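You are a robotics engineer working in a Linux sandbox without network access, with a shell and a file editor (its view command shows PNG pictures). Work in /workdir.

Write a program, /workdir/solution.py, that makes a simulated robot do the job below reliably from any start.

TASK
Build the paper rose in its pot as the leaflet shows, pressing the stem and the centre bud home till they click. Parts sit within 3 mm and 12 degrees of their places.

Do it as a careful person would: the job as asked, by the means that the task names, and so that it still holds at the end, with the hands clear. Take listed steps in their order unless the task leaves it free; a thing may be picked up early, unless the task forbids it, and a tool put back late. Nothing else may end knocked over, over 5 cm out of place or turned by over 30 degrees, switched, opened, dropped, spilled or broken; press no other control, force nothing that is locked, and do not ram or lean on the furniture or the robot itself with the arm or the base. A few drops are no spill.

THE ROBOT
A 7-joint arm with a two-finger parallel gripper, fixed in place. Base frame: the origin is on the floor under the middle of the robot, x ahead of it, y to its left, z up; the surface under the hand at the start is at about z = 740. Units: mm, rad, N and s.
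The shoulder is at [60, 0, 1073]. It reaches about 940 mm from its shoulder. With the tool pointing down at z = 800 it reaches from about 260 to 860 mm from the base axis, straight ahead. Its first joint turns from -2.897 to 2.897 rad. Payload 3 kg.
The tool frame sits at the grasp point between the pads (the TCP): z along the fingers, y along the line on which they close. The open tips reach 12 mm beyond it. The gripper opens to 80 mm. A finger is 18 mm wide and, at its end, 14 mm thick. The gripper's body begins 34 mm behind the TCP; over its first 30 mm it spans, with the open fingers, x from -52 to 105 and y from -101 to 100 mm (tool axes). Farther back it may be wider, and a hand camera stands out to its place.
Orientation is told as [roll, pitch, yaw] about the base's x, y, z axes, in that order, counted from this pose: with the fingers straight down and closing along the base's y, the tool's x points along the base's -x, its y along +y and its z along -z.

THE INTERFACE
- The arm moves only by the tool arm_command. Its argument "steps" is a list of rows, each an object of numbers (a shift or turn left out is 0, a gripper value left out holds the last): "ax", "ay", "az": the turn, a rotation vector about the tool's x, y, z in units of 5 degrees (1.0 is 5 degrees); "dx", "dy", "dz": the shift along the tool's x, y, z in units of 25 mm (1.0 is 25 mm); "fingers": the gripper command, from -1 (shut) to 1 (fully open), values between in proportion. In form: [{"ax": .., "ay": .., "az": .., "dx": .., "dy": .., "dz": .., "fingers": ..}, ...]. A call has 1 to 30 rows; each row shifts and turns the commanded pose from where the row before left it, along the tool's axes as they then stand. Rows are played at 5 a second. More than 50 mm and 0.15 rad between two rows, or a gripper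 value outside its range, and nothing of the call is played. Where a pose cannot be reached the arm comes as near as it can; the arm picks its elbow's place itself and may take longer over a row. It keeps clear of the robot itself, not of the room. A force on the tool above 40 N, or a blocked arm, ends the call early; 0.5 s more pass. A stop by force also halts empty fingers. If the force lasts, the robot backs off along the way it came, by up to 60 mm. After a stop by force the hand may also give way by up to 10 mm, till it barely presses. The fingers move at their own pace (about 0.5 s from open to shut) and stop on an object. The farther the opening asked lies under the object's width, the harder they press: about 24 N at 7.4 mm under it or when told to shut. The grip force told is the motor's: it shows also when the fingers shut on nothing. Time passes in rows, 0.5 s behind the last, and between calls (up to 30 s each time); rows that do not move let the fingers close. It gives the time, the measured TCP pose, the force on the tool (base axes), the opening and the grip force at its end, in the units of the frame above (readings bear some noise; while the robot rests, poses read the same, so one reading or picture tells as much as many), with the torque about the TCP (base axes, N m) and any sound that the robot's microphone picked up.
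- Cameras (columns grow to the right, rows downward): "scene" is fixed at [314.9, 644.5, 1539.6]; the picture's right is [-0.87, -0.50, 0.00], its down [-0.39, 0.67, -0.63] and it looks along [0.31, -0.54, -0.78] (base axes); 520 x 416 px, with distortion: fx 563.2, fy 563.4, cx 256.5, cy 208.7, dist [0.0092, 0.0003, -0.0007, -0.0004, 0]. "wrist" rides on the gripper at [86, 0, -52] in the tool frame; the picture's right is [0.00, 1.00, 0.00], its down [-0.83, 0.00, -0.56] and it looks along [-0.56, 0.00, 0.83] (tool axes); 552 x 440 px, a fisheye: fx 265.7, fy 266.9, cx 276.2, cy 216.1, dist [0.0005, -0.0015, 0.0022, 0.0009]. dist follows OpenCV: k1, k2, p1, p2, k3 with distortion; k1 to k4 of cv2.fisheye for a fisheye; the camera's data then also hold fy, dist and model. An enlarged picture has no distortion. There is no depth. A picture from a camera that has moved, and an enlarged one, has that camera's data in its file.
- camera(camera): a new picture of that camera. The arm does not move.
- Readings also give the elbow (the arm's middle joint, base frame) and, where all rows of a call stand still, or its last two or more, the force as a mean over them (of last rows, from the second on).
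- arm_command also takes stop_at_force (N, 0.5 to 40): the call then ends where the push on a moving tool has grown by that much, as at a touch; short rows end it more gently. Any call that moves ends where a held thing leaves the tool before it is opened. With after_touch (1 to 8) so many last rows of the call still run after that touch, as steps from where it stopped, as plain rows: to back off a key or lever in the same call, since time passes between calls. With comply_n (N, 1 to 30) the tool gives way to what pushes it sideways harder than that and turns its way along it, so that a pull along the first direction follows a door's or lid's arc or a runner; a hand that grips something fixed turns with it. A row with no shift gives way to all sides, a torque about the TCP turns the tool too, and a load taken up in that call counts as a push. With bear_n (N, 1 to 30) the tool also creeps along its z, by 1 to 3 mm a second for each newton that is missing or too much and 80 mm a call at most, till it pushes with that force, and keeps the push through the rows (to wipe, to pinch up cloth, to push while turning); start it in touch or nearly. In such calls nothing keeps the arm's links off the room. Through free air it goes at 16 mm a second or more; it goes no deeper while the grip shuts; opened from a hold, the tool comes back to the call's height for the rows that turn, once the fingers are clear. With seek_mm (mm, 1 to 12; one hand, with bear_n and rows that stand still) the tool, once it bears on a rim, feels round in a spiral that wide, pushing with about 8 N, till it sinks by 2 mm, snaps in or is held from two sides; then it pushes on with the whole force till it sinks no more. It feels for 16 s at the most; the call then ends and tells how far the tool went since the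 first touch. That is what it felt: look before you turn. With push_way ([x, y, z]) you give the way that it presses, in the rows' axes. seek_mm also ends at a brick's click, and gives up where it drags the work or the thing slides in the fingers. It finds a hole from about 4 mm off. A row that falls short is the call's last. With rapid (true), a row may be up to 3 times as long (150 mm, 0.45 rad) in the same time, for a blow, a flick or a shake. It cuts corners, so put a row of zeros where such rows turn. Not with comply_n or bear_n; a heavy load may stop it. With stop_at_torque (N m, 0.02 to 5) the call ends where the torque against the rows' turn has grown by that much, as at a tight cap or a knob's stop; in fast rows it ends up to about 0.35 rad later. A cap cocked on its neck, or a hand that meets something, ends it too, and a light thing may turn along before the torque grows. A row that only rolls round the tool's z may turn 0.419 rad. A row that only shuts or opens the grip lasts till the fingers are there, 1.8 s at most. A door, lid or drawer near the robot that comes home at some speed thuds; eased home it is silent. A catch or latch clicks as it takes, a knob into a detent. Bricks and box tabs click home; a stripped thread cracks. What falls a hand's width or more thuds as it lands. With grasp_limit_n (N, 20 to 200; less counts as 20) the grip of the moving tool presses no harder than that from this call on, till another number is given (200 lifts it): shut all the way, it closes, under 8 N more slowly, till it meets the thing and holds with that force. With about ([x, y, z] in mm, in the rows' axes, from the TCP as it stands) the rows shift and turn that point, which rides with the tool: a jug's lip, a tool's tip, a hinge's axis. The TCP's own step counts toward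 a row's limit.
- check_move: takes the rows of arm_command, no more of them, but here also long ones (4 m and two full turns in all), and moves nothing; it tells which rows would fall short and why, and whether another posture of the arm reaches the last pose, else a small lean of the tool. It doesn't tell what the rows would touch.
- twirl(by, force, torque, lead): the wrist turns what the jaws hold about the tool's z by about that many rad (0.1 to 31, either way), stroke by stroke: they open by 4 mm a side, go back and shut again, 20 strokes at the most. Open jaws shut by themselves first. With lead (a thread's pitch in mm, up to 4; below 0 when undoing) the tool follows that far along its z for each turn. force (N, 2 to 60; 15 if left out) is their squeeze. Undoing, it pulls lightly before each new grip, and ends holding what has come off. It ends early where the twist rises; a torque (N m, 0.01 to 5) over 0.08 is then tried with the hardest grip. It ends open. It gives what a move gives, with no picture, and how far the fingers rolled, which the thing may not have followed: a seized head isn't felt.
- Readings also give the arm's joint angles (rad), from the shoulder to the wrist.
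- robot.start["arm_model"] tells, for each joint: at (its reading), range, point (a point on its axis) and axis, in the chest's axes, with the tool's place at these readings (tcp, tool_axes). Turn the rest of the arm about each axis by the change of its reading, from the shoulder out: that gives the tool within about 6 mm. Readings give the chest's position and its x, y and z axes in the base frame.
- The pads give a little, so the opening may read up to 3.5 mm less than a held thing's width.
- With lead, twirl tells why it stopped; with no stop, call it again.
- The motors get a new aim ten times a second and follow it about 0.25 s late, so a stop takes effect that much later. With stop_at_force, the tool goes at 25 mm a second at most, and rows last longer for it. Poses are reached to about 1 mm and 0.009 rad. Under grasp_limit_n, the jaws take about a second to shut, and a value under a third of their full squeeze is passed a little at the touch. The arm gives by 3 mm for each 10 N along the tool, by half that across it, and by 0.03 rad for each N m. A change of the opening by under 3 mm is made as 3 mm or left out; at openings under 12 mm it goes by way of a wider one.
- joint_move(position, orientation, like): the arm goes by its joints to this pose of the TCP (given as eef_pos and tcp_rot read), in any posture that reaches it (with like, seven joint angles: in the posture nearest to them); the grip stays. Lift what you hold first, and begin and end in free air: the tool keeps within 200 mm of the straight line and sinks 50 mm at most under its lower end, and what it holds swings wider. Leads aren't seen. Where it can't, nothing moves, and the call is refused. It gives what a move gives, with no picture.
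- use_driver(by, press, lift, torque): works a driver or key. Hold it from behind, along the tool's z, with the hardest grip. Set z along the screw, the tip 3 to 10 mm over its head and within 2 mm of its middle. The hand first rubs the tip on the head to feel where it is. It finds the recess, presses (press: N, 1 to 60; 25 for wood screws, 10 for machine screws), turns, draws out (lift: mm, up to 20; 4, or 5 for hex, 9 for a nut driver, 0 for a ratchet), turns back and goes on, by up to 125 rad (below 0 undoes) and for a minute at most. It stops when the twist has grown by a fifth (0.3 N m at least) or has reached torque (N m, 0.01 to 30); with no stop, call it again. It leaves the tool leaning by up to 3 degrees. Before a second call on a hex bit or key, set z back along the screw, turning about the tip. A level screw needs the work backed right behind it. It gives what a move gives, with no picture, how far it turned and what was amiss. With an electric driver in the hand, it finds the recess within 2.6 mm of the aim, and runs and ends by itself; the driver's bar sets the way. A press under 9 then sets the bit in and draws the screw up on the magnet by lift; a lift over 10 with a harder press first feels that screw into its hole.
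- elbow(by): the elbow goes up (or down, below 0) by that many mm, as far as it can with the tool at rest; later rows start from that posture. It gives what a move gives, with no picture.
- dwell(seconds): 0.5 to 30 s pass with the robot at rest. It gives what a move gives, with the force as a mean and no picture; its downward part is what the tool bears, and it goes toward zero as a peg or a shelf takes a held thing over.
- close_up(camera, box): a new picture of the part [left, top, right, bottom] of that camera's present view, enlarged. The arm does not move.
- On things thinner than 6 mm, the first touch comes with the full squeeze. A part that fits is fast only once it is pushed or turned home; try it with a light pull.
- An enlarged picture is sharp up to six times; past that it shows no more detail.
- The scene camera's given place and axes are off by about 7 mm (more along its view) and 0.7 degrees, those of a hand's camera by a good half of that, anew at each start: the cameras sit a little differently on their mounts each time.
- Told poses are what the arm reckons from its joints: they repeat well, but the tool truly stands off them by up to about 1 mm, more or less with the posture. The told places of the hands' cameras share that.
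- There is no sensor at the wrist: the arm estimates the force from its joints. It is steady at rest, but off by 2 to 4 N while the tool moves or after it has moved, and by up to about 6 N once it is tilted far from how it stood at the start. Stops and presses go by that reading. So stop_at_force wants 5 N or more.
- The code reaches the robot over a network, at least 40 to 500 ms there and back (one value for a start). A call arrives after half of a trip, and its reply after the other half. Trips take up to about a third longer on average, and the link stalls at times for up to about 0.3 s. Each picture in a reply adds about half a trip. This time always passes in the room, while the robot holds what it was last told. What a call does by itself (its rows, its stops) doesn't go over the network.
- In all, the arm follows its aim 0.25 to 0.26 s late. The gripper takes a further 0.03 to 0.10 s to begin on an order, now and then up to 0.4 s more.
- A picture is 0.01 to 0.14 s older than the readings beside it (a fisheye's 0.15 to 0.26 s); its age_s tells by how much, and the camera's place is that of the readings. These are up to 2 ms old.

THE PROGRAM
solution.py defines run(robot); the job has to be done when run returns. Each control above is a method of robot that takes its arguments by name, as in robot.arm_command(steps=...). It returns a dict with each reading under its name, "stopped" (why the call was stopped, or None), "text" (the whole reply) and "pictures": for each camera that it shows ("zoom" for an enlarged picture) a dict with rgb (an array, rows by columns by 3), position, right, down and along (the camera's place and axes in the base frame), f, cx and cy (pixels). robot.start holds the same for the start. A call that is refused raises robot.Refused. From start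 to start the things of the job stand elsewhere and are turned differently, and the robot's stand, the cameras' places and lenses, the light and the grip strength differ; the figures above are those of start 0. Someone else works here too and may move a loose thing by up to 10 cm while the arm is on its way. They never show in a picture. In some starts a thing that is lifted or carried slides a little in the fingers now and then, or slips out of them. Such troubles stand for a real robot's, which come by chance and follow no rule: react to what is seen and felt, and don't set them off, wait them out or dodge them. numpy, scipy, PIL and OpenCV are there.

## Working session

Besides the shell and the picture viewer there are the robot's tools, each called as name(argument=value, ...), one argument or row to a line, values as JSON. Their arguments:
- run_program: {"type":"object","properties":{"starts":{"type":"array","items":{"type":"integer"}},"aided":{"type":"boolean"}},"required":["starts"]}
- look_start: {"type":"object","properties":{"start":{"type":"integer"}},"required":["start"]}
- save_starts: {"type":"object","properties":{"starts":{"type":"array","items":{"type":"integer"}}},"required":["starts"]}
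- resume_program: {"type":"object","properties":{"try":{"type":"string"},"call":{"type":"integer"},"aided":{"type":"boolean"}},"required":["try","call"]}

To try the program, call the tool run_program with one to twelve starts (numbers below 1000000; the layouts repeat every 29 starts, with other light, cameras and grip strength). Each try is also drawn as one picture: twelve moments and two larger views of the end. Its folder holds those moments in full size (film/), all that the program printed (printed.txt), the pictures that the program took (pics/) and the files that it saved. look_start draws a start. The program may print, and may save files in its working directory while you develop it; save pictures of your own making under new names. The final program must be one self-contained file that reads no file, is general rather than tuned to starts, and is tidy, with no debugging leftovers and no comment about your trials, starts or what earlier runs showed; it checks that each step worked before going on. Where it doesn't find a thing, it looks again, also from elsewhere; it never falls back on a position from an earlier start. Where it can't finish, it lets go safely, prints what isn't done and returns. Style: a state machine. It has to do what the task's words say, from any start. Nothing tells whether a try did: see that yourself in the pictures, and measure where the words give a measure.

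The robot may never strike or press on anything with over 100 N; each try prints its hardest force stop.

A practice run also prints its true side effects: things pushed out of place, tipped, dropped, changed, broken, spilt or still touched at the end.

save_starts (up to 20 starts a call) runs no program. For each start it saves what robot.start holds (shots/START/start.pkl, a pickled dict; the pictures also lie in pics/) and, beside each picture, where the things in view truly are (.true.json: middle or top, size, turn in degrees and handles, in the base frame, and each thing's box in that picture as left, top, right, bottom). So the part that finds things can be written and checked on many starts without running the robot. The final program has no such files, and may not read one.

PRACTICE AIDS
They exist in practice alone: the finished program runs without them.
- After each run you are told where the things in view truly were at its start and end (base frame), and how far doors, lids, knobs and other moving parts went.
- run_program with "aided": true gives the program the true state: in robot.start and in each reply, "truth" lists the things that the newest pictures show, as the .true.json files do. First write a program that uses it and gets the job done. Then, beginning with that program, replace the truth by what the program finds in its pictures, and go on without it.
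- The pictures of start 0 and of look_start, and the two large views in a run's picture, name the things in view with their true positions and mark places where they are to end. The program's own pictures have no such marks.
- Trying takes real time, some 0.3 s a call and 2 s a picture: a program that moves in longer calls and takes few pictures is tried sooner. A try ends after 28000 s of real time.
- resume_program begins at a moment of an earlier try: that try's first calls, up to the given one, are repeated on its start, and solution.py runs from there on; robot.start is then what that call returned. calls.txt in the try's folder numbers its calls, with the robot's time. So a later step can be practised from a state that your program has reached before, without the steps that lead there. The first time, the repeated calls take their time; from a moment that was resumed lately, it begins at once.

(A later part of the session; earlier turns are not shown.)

run_program(
  starts=[7,9,10,20],
  aided=true,
)

```text
start 7: the program ran to its end; ended at 645 s after 557 calls; force stops 0; side effects: none; picture: runs/028_start7/film.png
truly, at the start (base frame, mm): leaf sprig middle [766.0, 333.0, 764.0], turned -60.0 degrees; green calyx middle [591.0, 124.0, 759.0], turned -22.0 degrees; white petal layer middle [711.0, -130.0, 760.0], turned -168.0 degrees; cream petal layer middle [575.0, 246.0, 760.0], turned 144.0 degrees; pale pink petal layer middle [558.0, -142.0, 760.0], turned 114.0 degrees; deep pink petal layer middle [663.0, -43.0, 760.0], turned 67.0 degrees; red petal layer middle [545.0, -204.0, 760.0], turned 146.0 degrees; rose stem middle [737.0, 145.0, 798.0], turned -90.0 degrees; centre bud middle [629.0, 26.0, 757.0], turned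 28.0 degrees
truly, at the end (base frame, mm): leaf sprig middle [707.0, 40.0, 814.0], turned 126.0 degrees; green calyx middle [591.0, 124.0, 759.0], turned -22.0 degrees; white petal layer middle [711.0, -130.0, 760.0], turned -168.0 degrees; cream petal layer middle [575.0, 246.0, 760.0], turned 144.0 degrees; pale pink petal layer middle [558.0, -142.0, 760.0], turned 114.0 degrees; deep pink petal layer middle [663.0, -43.0, 760.0], turned 67.0 degrees; red petal layer middle [545.0, -204.0, 760.0], turned 146.0 degrees; rose stem middle [707.0, 40.0, 824.0], turned -160.0 degrees; centre bud middle [630.0, 24.0, 757.0], turned -57.0 degrees; plaster-filled flower pot middle [707.0, 40.0, 774.0], turned -90.0 degrees; rose leaflet middle [944.0, 42.0, 873.0], turned -88.0 degrees; rose project board middle [667.0, 40.0, 754.0], turned -90.0 degrees
leaf sprig: a move ended early: the held thing l; leaf sprig: no grip is in reach; leaf sprig: no grip is in reach; leaf sprig: no grip is in reach; leaf sprig: no grip is in reach; leaf sprig: no grip is in reach; leaf sprig: no grip is in reach; leaf sprig: no grip is in reach; leaf sprig: no grip is in reach; Not done: leaf sprig, calyx, white, cream, pale

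start 9: the program ran to its end; ended at 743 s after 632 calls; force stops 0; side effects: none; picture: runs/028_start9/film.png
truly, at the start (base frame, mm): leaf sprig middle [749.0, 388.0, 764.0], turned -175.0 degrees; green calyx middle [493.0, 262.0, 750.0], turned -112.0 degrees; white petal layer middle [758.0, -63.0, 760.0], turned -28.0 degrees; cream petal layer middle [550.0, 402.0, 760.0], turned 101.0 degrees; pale pink petal layer middle [683.0, -122.0, 760.0], turned 1.0 degrees; deep pink petal layer middle [591.0, 82.0, 760.0], turned -46.0 degrees; red petal layer middle [657.0, 276.0, 760.0], turned 37.0 degrees; rose stem middle [737.0, 245.0, 798.0], turned -90.0 degrees; centre bud middle [627.0, 140.0, 757.0], turned 77.0 degrees
truly, at the end (base frame, mm): leaf sprig middle [706.0, 140.0, 814.0], turned 90.0 degrees; green calyx middle [707.0, 138.0, 839.0], turned -90.0 degrees; white petal layer middle [707.0, 140.0, 860.0], turned -18.0 degrees; cream petal layer middle [707.0, 140.0, 863.0], turned -18.0 degrees; pale pink petal layer middle [707.0, 140.0, 866.0], turned -91.0 degrees; deep pink petal layer middle [707.0, 140.0, 869.0], turned -90.0 degrees; red petal layer middle [707.0, 140.0, 872.0], turned 127.0 degrees; centre bud middle [707.0, 140.0, 880.0], turned 170.0 degrees; plaster-filled flower pot middle [707.0, 140.0, 774.0], turned -90.0 degrees; rose project board middle [667.0, 140.0, 754.0], turned -90.0 degrees; rose leaflet middle [955.0, 104.0, 873.0], turned -91.0 degrees
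The rose is built.

start 10: the program ran to its end; ended at 495 s after 480 calls; force stops 0; side effects: none; picture: runs/028_start10/film.png
truly, at the start (base frame, mm): leaf sprig middle [460.0, 247.0, 752.0], turned -105.0 degrees; green calyx middle [577.0, 305.0, 759.0], turned 157.0 degrees; white petal layer middle [722.0, -173.0, 760.0], turned 152.0 degrees; cream petal layer middle [506.0, 132.0, 760.0], turned 116.0 degrees; pale pink petal layer middle [681.0, -81.0, 760.0], turned -132.0 degrees; deep pink petal layer middle [611.0, 180.0, 760.0], turned 151.0 degrees; red petal layer middle [403.0, -158.0, 751.0], turned 92.0 degrees; rose stem middle [687.0, 195.0, 798.0], turned -90.0 degrees; centre bud middle [578.0, 27.0, 757.0], turned 126.0 degrees; plaster-filled flower pot middle [657.0, 90.0, 774.0], turned -90.0 degrees; rose project board middle [617.0, 90.0, 754.0], turned -90.0 degrees; rose leaflet middle [868.0, 135.0, 873.0], turned -88.0 degrees
truly, at the end (base frame, mm): leaf sprig middle [657.0, 90.0, 814.0], turned 145.0 degrees; green calyx middle [577.0, 305.0, 759.0], turned 157.0 degrees; white petal layer middle [722.0, -173.0, 760.0], turned 152.0 degrees; cream petal layer middle [506.0, 132.0, 760.0], turned 116.0 degrees; pale pink petal layer middle [681.0, -81.0, 760.0], turned -132.0 degrees; deep pink petal layer middle [611.0, 180.0, 760.0], turned 151.0 degrees; red petal layer middle [403.0, -158.0, 751.0], turned 92.0 degrees; rose stem middle [657.0, 90.0, 824.0], turned -107.0 degrees; centre bud middle [580.0, 29.0, 757.0], turned 42.0 degrees; rose leaflet middle [868.0, 135.0, 873.0], turned -88.0 degrees; plaster-filled flower pot middle [657.0, 90.0, 774.0], turned -90.0 degrees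; rose project board middle [617.0, 90.0, 754.0], turned -90.0 degrees
leaf sprig: it has turned in the hand; leaf sprig: no grip is in reach; leaf sprig: it is not where it was expected; leaf sprig: no grip is in reach; leaf sprig: it is not where it was expected; leaf sprig: no grip is in reach; leaf sprig: no grip is in reach; leaf sprig: no grip is in reach; leaf sprig: no grip is in reach; Not done: leaf sprig, calyx, white, cream, pale

start 20: the program ran to its end; ended at 551 s after 537 calls; force stops 0; side effects: none; picture: runs/028_start20/film.png
truly, at the start (base frame, mm): leaf sprig middle [460.0, 331.0, 752.0], turned -71.0 degrees; green calyx middle [542.0, 154.0, 759.0], turned -120.0 degrees; white petal layer middle [707.0, -68.0, 760.0], turned -63.0 degrees; cream petal layer middle [729.0, 242.0, 760.0], turned -91.0 degrees; pale pink petal layer middle [598.0, -118.0, 760.0], turned 92.0 degrees; deep pink petal layer middle [538.0, -47.0, 760.0], turned -84.0 degrees; red petal layer middle [612.0, 53.0, 760.0], turned 162.0 degrees; rose stem middle [687.0, 245.0, 798.0], turned -90.0 degrees; centre bud middle [588.0, 102.0, 757.0], turned 64.0 degrees; plaster-filled flower pot middle [657.0, 140.0, 774.0], turned -90.0 degrees; rose project board middle [617.0, 140.0, 754.0], turned -90.0 degrees
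truly, at the end (base frame, mm): leaf sprig middle [657.0, 140.0, 814.0], turned 143.0 degrees; green calyx middle [542.0, 154.0, 759.0], turned -120.0 degrees; white petal layer middle [707.0, -68.0, 760.0], turned -63.0 degrees; cream petal layer middle [729.0, 242.0, 760.0], turned -91.0 degrees; pale pink petal layer middle [598.0, -118.0, 760.0], turned 92.0 degrees; deep pink petal layer middle [538.0, -47.0, 760.0], turned -84.0 degrees; red petal layer middle [612.0, 53.0, 760.0], turned 162.0 degrees; rose stem middle [657.0, 140.0, 824.0], turned -108.0 degrees; centre bud middle [588.0, 102.0, 757.0], turned 64.0 degrees; floral cloth middle [744.0, -375.0, 766.0], its own corners [[787.0, -420.0, 740.0], [697.0, -514.0, 758.0], [612.0, -295.0, 740.0], [759.0, -193.0, 740.0]], 29% lying open
leaf sprig: no grip is in reach; leaf sprig: no grip is in reach; leaf sprig: no grip is in reach; leaf sprig: no grip is in reach; leaf sprig: no grip is in reach; leaf sprig: no grip is in reach; leaf sprig: no grip is in reach; leaf sprig: no grip is in reach; leaf sprig: it is not where it was expected; Not done: leaf sprig, calyx, white, cream, pale
```

```bash
cd /workdir; ls; wc -l src/*.py; cat mk.sh; ls runs | tail -20; cat dev/spy.py; cat dev/rep.py
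```

```text
__pycache__
dev
mk.sh
pics
runs
shots
solution.py
src
start0
summ.py
  345 src/m1_arm.py
  167 src/m2_shapes.py
  233 src/m3_fit.py
  344 src/m4_site.py
  301 src/m5_plan.py
  433 src/m6_build.py
 1823 total
#!/bin/bash
cd /workdir; cat src/m[1-6]*.py > solution.py; [ "$1" = final ] || cat dev/spy.py >> solution.py; python -m py_compile solution.py && wc -l solution.py
023_start12
023_start13
023_start14
023_start15
023_start16
023_start9
024_start10
025_start10
025_start11
025_start14
025_start16
025_start20
025_start9
026_start7
027_start0
027_start7
028_start10
028_start20
028_start7
028_start9


# ---- development wrapper
import pickle, time, traceback
_Fit = Fit
JOINTS = []; LOG = []; FITS = []; TRUTH = {}; NOW = [0, 0]; B = []
class Fit(_Fit):
    def __init__(s, *a, **k):
        _Fit.__init__(s, *a, **k); s.args = (a[3:], k); s.truth = dict(TRUTH); s.tool = B[0].arm.tool.copy(); FITS.append(s)
def _name(shape): return next((n for n, v in [(p.name, p.shape) for p in PARTS] + [('tip', STEM_TIP), ('pot', POT)] if v is shape), 'rose')
def _view(v): return {k: x for k, x in v.__dict__.items() if k not in ('smooth', 'edge_maps')}
def run(robot):
    out = open('trace.txt', 'w')
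    class Spy:
        def __getattr__(s, n):
            a = getattr(robot, n)
            if n in ('start', 'Refused'): return a
            def f(**k):
                r = a(**k); NOW[1] += 1
                if 't' in r: NOW[0] = r['t']
                if 'joint angles' in r: JOINTS.append((NOW[1], r['joint angles'], r['eef_pos'], r['tcp_rot']))
                for t in r.get('truth', []) or []: TRUTH[t['name']] = t
                if n == 'joint_move' and max(abs(np.array(r['joint angles']) - k['like'])) > .25: out.write('      call %d swing off %s\n' % (NOW[1], (np.array(r['joint angles']) - k['like']).round(1)))
                if n == 'arm_command' and ((r.get('stopped') and 'as was asked' not in r['text']) or 'heard' in r['text'] or 'reach' in r['text']):
                    out.write('      call %d %s z%.1f %s\n' % (NOW[1], {a: b for a, b in k.items() if a != 'steps'}, r['eef_pos'][2], [l[:110] for l in r['text'].split('\n') if 'stopped' in l or 'heard' in l or 'reach' in l]))
                if n == 'check_move' and 'fall short' in r['text']: out.write('      check: %s\n' % r['text'][:200].replace('\n', ' '))
                return r
            return f
    b = Builder(Spy()); B.append(b); feel = b.arm.feel
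    def felt(goal, force, step=1.0):
        r = feel(goal, force, step)
        if b.hold is not None and b.goal is not None and norm((b.goal - b.arm.tool @ b.hold)[:2, 3]) < 9:
            d = (b.arm.tool @ b.hold - b.goal)[:3, 3]; e = yawed(bearing((b.arm.tool @ b.eye.mount - b.goal)[:3, 3])).T @ d
            out.write('      feel %s %s\n' % (r, e.round(1)))
        return r
    b.arm.feel = felt
    def wrap(name):
        m = getattr(b, name)
        def f():
            del FITS[:]; t0 = time.process_time(); c0 = NOW[1]; res = 'EXC'
            try:
                r = m(); res = ''; return r
            except Exception as e:
                res = 'SETBACK %s' % e; raise
            finally:
                fits = FITS[:] if name not in ('locate', 'calibrate') else sorted(FITS, key=lambda f: -f.quality)[:1]
                out.write('%d t%.0f %s %s cpu%.1f w%.1f/%.0f tilt%+.0f %s %s\n' % (c0, NOW[0], name, b.part.name[:5], time.process_time() - t0, b.arm.width, b.arm.squeeze, np.degrees(tool_tilt(b.arm.tool)) * np.sign(b.arm.tool[2, 0]),
                    ' '.join('[%s q%.2f %s %s]' % (_name(f.shape)[:3], f.quality, ','.join('%.1f' % x for x in f.change[:3]), ','.join('%.0f' % x for x in np.degrees(f.change[3:6]))) for f in fits[:9]), res)); out.flush()
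                LOG.append(dict(state=name, part=b.part.name, call=c0, res=res, truth=dict(TRUTH), tool=b.arm.tool.copy(), hold=b.hold, goal=b.goal, mount=b.eye.mount, width=b.arm.width,
                    site=dict(board=b.site.board, leaflet=b.site.leaflet, tint=b.site.tint, loose={p.name: f for p, f in b.site.loose.items()}, placed={p.name: f for p, f in b.site.placed.items()}, clutter=b.site.clutter),
                    fits=[dict(shape=_name(f.shape), guess=f.guess, frame=f.frame, q=f.quality, args=f.args, truth=f.truth, tool=f.tool, views=[_view(v) for v in f.views]) for f in fits]))
        f.__name__ = name; setattr(b, name, f)
    for name in 'find_board calibrate survey locate reach grasp inspect put_down aim thread push_stem release press verify recover finish give_up'.split(): wrap(name)
    import builtins; said = []; globals()['print'] = lambda t: said.append(t.replace(' petal layer', '')[:48] if 'Trace' not in t and 'line' not in t else t)
    try: b.run()
    except Exception: print(traceback.format_exc()[-900:])
    builtins.print('; '.join(said)); pickle.dump(LOG, open('log.pkl', 'wb')); pickle.dump(JOINTS, open('joints.pkl', 'wb'))
"""Summary of runs: end state against the truth, misses in threading."""
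import sys,glob,re,pickle,numpy as np
for d in sorted(sum([glob.glob('/workdir/runs/%s_start*'%r) for r in sys.argv[1:]],[]),key=lambda d:int(d.split('start')[1])):
    o=[];feel=[]
    for l in open(d+'/trace.txt'):
        w=l.split()
        if w[0]=='feel': feel.append(('T' if w[1]=='True' else '')+re.sub(r'\s+',' ',l[l.index('['):].strip()).replace('[ ','['))
        elif w[0] in('call','check:'):
            if 'stopped' in l: o.append('STOP(%s)'%l[l.index('stopped')+8:][:70].strip())
        else:
            if w[2]=='thread' and len(feel)>2: o.append(w[3]+''.join(feel[:-1][:4]))
            if w[2]=='put_down': o.append('put:'+w[3])
            if 'SETBACK' in l: o.append('%s/%s!'%(w[2],w[3]))
            if w[2]=='thread' and w[3]=='centr': o.append('bud'+re.search(r'tilt(\S+)',l).group(1))
            feel=[]
    print(d.split('start')[1],' '.join(o))
```

```bash
cd /workdir; cat src/m1_arm.py
```

```text
"""Builds the paper rose in its pot, as the leaflet shows.

The program is a state machine (class Builder). It finds the board, the pot and the parts in its
pictures, fits a model of each part's shape to enlarged views, plans a grasp that is clear both
where the part lies and over the stem, measures the part in the hand, threads it on and checks its
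seat. Units are mm, rad, N and s. A pose is a 4 x 4 matrix; many functions take stacks of them.
"""
from copy import copy
from dataclasses import dataclass
from functools import cached_property
from itertools import product

import cv2
import numpy as np
from numpy import radians as rad
from numpy.linalg import inv, norm
from scipy import ndimage
from scipy.optimize import linear_sum_assignment
from scipy.spatial.transform import Rotation


class Setback(Exception):
    """A step did not work; the state machine tries again another way."""


# ---------------------------------------------------------------- geometry

UP = np.array([0.0, 0.0, 1.0])
HAND_DOWN = np.diag([-1.0, 1.0, -1.0])


def turn(vector):
    vector = np.array(vector, float)
    return Rotation.from_rotvec(vector.reshape(-1, 3)).as_matrix().reshape(vector.shape + (3,))


def turn_vector(rotation):
    flat = np.array(rotation).reshape(-1, 3, 3)
    return Rotation.from_matrix(flat).as_rotvec().reshape(rotation.shape[:-1])


def yawed(angle):
    return turn(np.multiply.outer(angle, UP))


def flipped(matrix):
    return np.swapaxes(matrix, -1, -2)


def pose(rotation=np.eye(3), place=(0, 0, 0)):
    rotation, place = np.asarray(rotation), np.asarray(place, float)
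    result = np.zeros(np.broadcast_shapes(rotation.shape[:-2], place.shape[:-1]) + (4, 4))
    result[..., :3, :3], result[..., :3, 3], result[..., 3, 3] = rotation, place, 1
    return result


def shifted(frame, shift):
    return pose(place=shift) @ frame


def carried(frame, points):
    """Points given in a frame, expressed in that frame's parent."""
    return np.asarray(points, float) @ flipped(frame[..., :3, :3]) + frame[..., None, :3, 3]


def place_of(frame, point):
    return frame[..., :3, :3] @ np.asarray(point, float) + frame[..., :3, 3]


def wrapped(angle, period=2 * np.pi):
    return (angle + period / 2) % period - period / 2


def angle_between(a, b):
    return norm(turn_vector(flipped(a[..., :3, :3]) @ b[..., :3, :3]), axis=-1)


def lean_and_yaw(rotation):
    """Splits a rotation into a yaw and the level turn vector that then leans the z axis."""
    axis = np.cross(UP, rotation[..., 2]) + [1e-12, 0, 0]
    size = norm(axis, axis=-1, keepdims=True)
    lean = axis / size * np.arctan2(size, rotation[..., 2:, 2])
    rest = flipped(turn(lean)) @ rotation
    return lean, np.arctan2(rest[..., 1, 0], rest[..., 0, 0])


def tilt_of(frame):
    return np.arccos(np.clip(frame[..., 2, 2], -1, 1))


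def tool_tilt(tool):
    return np.pi - tilt_of(tool)


def bearing(point):
    return np.arctan2(point[..., 1], point[..., 0])


def tool_coordinates(tool):
    """Place, lean and yaw of the tool, the yaw counted within the range of the wrist."""
    lean, yaw = lean_and_yaw(tool[..., :3, :3] @ HAND_DOWN)
    middle = bearing(tool[..., :3, 3]) + np.pi / 4
    return np.concatenate([tool[..., :3, 3], lean, (middle + wrapped(yaw - middle))[..., None]], -1)


def between(start, end, step=36.0):
    """Tool poses from just after start to end, at most one row apart."""
    a, b = tool_coordinates(start), tool_coordinates(end)
    if angle_between(start, end) < 0.3:
        b[6] = a[6] + wrapped(b[6] - a[6])
    turning = norm(b[3:6] - a[3:6]) + abs(b[6] - a[6])
    count = int(np.ceil(max(norm(b[:3] - a[:3]) / step, turning / 0.14, 1)))
    c = a + np.arange(1, count + 1)[:, None] / count * (b - a)
    return pose(turn(c[:, 3:6]) @ yawed(c[:, 6]) @ HAND_DOWN, c[:, :3])


# ---------------------------------------------------------------- the arm

class Arm:
    """Moves the tool through poses and keeps the latest readings."""

    def __init__(self, robot):
        self.robot = robot
        self.model = {key: np.array(value, float) for key, value in robot.start["arm_model"].items()}
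        self.chest = np.array(robot.start["chest position"], float)
        self.clicked = False
        self.read(robot.start)
        self.aim = self.tool.copy()
        self.resting = True

    def read(self, reply):
        rotation = Rotation.from_euler("xyz", reply["tcp_rot"]).as_matrix() @ HAND_DOWN
        self.tool = pose(rotation, reply["eef_pos"])
        self.width, self.squeeze = reply["width"], reply["grip_force"]
        self.joints = np.array(reply["joint angles"])
        self.clicked |= "snap" in reply["text"] or "click" in reply["text"]
        self.resting = False
        return reply

    def rows(self, poses):
        steps = inv(np.concatenate([self.aim[None], poses[:-1]])) @ poses
        turns = np.degrees(turn_vector(steps[:, :3, :3])) / 5
        turns[norm(turns, axis=1) < 1e-3] = 0
        names = ("ax", "ay", "az", "dx", "dy", "dz")
        return [dict(zip(names, row)) for row in np.c_[turns, steps[:, :3, 3] / 25].tolist()]

    def follow(self, poses, **options):
        """Plays the poses as rows; returns True if a touch ended the move."""
        for first in range(0, len(poses), 30):
            part, start = poses[first:first + 30], self.aim
            reply = self.read(self.robot.arm_command(steps=self.rows(part), **options))
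            self.aim = part[-1].copy()
            stopped = str(reply["stopped"] or "")
            if stopped or "out of reach" in reply["text"]:
                straight = angle_between(start, self.aim) < 1e-3
                self.aim = pose(start[:3, :3], self.tool[:3, 3]) if straight else self.tool.copy()
                if "force" in stopped and "stop_at_force" in options:
                    return True
                raise Setback("a move ended early: " + (stopped or "out of reach"))
        return False

    def move(self, goal, step=36.0):
        self.follow(between(self.aim, goal, step))

    def feel(self, goal, force, step=1.0):
        """Creeps straight to the goal; returns True if it met that force on the way."""
        return self.follow(between(self.aim, goal, step), stop_at_force=force)

    def swing(self, goal, posture):
        """Goes to the goal by the joints, in stages short enough to be direct, and arrives in that posture."""
        stages = np.linspace(self.joints, posture, int(abs(posture - self.joints).max() / 1.3) + 2)[1:]
        for tool, joints in zip(np.r_[self.kinematics(stages)[0][:-1], goal[None]], stages):
            angles = Rotation.from_matrix(tool[:3, :3] @ HAND_DOWN).as_euler("xyz")
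            reply = self.read(self.robot.joint_move(position=tool[:3, 3].tolist(), orientation=angles.tolist(),
                                                    like=joints.tolist()))
            self.aim = tool.copy()
            if reply["stopped"]:
                raise Setback(f"a move ended early: {reply['stopped']}")

    def settle(self):
        if not self.resting:
            self.read(self.robot.dwell(seconds=0.5))
            self.resting = True

    def move_exactly(self, goal):
        """Goes to the goal, then takes out most of the error with which it landed."""
        self.move(goal, 15)
        for _ in range(3):
            self.settle()
            error = goal[:3, 3] - self.tool[:3, 3]
            if norm(error[:2]) < 0.35:
                break
            self.move(shifted(self.aim, 0.7 * error))

    def set_opening(self, width, **options):
        row = {"fingers": float(np.clip(width / 40 - 1, -1, 1))}
        self.read(self.robot.arm_command(steps=[row], **options))

    def is_holding(self):
        return self.width > 3 and self.squeeze > 2.5

    def can_follow(self, poses):
        """Asks the robot whether every pose of a path from the present one is in reach."""
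        if not len(poses):
            return True
        picks = np.unique(np.linspace(0, len(poses) - 1, 30).round().astype(int))
        try:
            return "fall short" not in self.robot.check_move(steps=self.rows(poses[picks]))["text"]
        except self.robot.Refused:
            return False

    def kinematics(self, joints):
        """Tool poses, Jacobians (turns weighted as 200 mm a rad) and joint places for rows of joint angles."""
        frame, axes, points = pose(place=np.tile(self.chest, (len(joints), 1))), [], []
        for axis, point, change in zip(self.model["axis"], self.model["point"], (joints - self.model["at"]).T):
            axes.append(frame[:, :3, :3] @ axis)
            points.append(place_of(frame, point))
            rotation = turn(np.outer(change, axis))
            frame = frame @ pose(rotation, point - rotation @ point)
        tool = frame @ pose(self.model["tool_axes"].T, self.model["tcp"])
        axes, points = np.stack(axes, 1), np.stack(points, 1)
        return tool, flipped(np.concatenate([np.cross(axes, tool[:, None, :3, 3] - points), 200 * axes], 2)), points

    def postures(self, tools, like=None):
        """Joint angles for each pose, with the elbow up or else near those given, and how awkward they are:
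        0 if easy, infinite if the pose is out of reach or the forearm too near the table."""
        low, high = self.model["range"].T + [[0.1], [-0.1]]
        low[3] = 0.68
        joints = np.tile([0, 0.3, 0, 1.6, 0, 0.5, 0] if like is None else like, (len(tools), 1))
        if like is None:
            joints[:, 0] = bearing(tools[:, :3, 3])
            joints[:, 6] = np.clip(joints[:, 0] - tool_coordinates(tools)[:, 6], low[6], high[6])
        ease = np.array([1, 1, 0.05, 1, 1, 1, 1])
        for _ in range(24):
            tool, jacobian, points = self.kinematics(joints)
            twist = turn_vector(tools[:, :3, :3] @ flipped(tool[:, :3, :3]))
            error = np.c_[tools[:, :3, 3] - tool[:, :3, 3], 200 * twist]
            free = flipped(jacobian * ease)
            step = (free @ np.linalg.solve(jacobian @ free + 60 * np.eye(6), error[..., None]))[..., 0]
            step /= np.maximum(1, abs(step).max(1, keepdims=True) / 0.35)
            joints = np.clip(joints + step, low, high)
        room = np.minimum(joints - low, high - joints).min(1)
        forearm = points[:, 3:6, 2].min(1) - TABLE_TOP
        cost = 30 * np.maximum(0, 0.3 - room) + 15 * abs(joints[:, 2]) + 0.3 * np.maximum(0, 150 - forearm)
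        return joints, np.where((norm(error, axis=1) < 1.5) & (forearm > 115), cost, np.inf)

    def strain(self, tools):
        return self.postures(tools)[1] if len(tools) else np.zeros(0)


# ---------------------------------------------------------------- the cameras

class View:
    """A picture with its camera's pose and lens."""

    def __init__(self, picture):
        u, _, vt = np.linalg.svd(np.array([picture["right"], picture["down"], picture["along"]]).T)
        self.told = pose(u @ vt, picture["position"])
        self.camera = self.told
        self.rgb = np.asarray(picture["rgb"])
        self.size = np.array(self.rgb.shape[1::-1])
        self.focus = np.array([picture["f"], picture.get("fy", picture["f"])])
        self.centre = np.array([picture["cx"], picture["cy"]])
        self.fisheye = picture["dist"] if picture.get("model") == "fisheye" else None
        self.blockers = np.zeros((0, 3, 3))

    @cached_property
    def smooth(self):
        return cv2.GaussianBlur(self.rgb.astype(np.float32), (0, 0), 0.8)

    @cached_property
    def edge_maps(self):
        """The strength of edges in eight directions, at half the picture's size."""
        small = cv2.pyrDown(self.smooth)
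        level = cv2.GaussianBlur(small, (0, 0), 2) + 12
        down, right = [slope / level @ CONTRASTS for slope in np.gradient(small, axis=(0, 1))]
        contrast = np.array([norm(right * np.cos(way) + down * np.sin(way), axis=-1)
                             for way in np.arange(8) * np.pi / 8])
        return ndimage.gaussian_filter((contrast / (contrast + 0.06)) ** 2, (0, 0.7, 0.7))

    def behind(self, mesh):
        """The same picture, with a mesh that may hide things in it."""
        view = copy(self)
        view.blockers = np.r_[self.blockers, self.local(mesh[0])[mesh[1]]]
        return view

    def moved_to(self, camera):
        """The same picture, taken as seen from that pose."""
        view = copy(self)
        view.camera = camera
        return view

    def pixels(self, points):
        """The pixels of points that are given in the camera's own frame."""
        if self.fisheye is None:
            return self.centre + self.focus * points[..., :2] / np.maximum(points[..., 2:], 1e-3)
        side = norm(points[..., :2], axis=-1, keepdims=True) + 1e-9
        angle = np.arctan2(side, points[..., 2:])
        angle = angle * (1 + sum(k * angle ** (2 * i + 2) for i, k in enumerate(self.fisheye)))
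        return self.centre + self.focus * angle * points[..., :2] / side

    def local(self, points):
        return (points - self.camera[:3, 3]) @ self.camera[:3, :3]


def sampled(image, pixels):
    pixels = pixels.astype(np.float32)
    return cv2.remap(image, pixels[..., 0], pixels[..., 1], cv2.INTER_LINEAR, borderMode=cv2.BORDER_REPLICATE)


class Eye:
    """The wrist camera."""

    def __init__(self, arm):
        self.arm = arm
        self.lens = View(arm.robot.start["pictures"]["wrist"])
        self.mounts = [inv(arm.tool) @ self.lens.told]
        self.correction = np.eye(4)

    @property
    def mount(self):
        """The camera's pose in the tool frame, from all readings so far and the calibration."""
        mean = np.mean(self.mounts, 0)
        u, _, vt = np.linalg.svd(mean[:3, :3])
        return pose(u @ vt, mean[:3, 3]) @ self.correction

    def view(self, picture):
        view = View(picture)
        self.mounts.append(inv(self.arm.tool) @ view.told)
        view.camera = view.told @ self.correction
        corners, triangles = joined([box_mesh(*box) for box in finger_boxes(self.arm.width)])
        return view.behind((carried(self.arm.tool, corners), triangles))

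    def wide(self):
        self.arm.settle()
        return self.view(self.arm.robot.camera(camera="wrist")["pictures"]["wrist"])

    def zoom(self, point, radius):
        """An enlarged picture of the ball of that radius round the point."""
        self.arm.settle()
        local = place_of(inv(self.arm.tool @ self.mount), point)
        half = max(radius / norm(local) * self.lens.focus[0], 40)
        middle = np.clip(self.lens.pixels(local), half, self.lens.size - half)
        box = np.r_[middle - half, middle + half].clip(0, np.tile(self.lens.size, 2))
        return self.view(self.arm.robot.close_up(camera="wrist", box=box.tolist())["pictures"]["zoom"])
```

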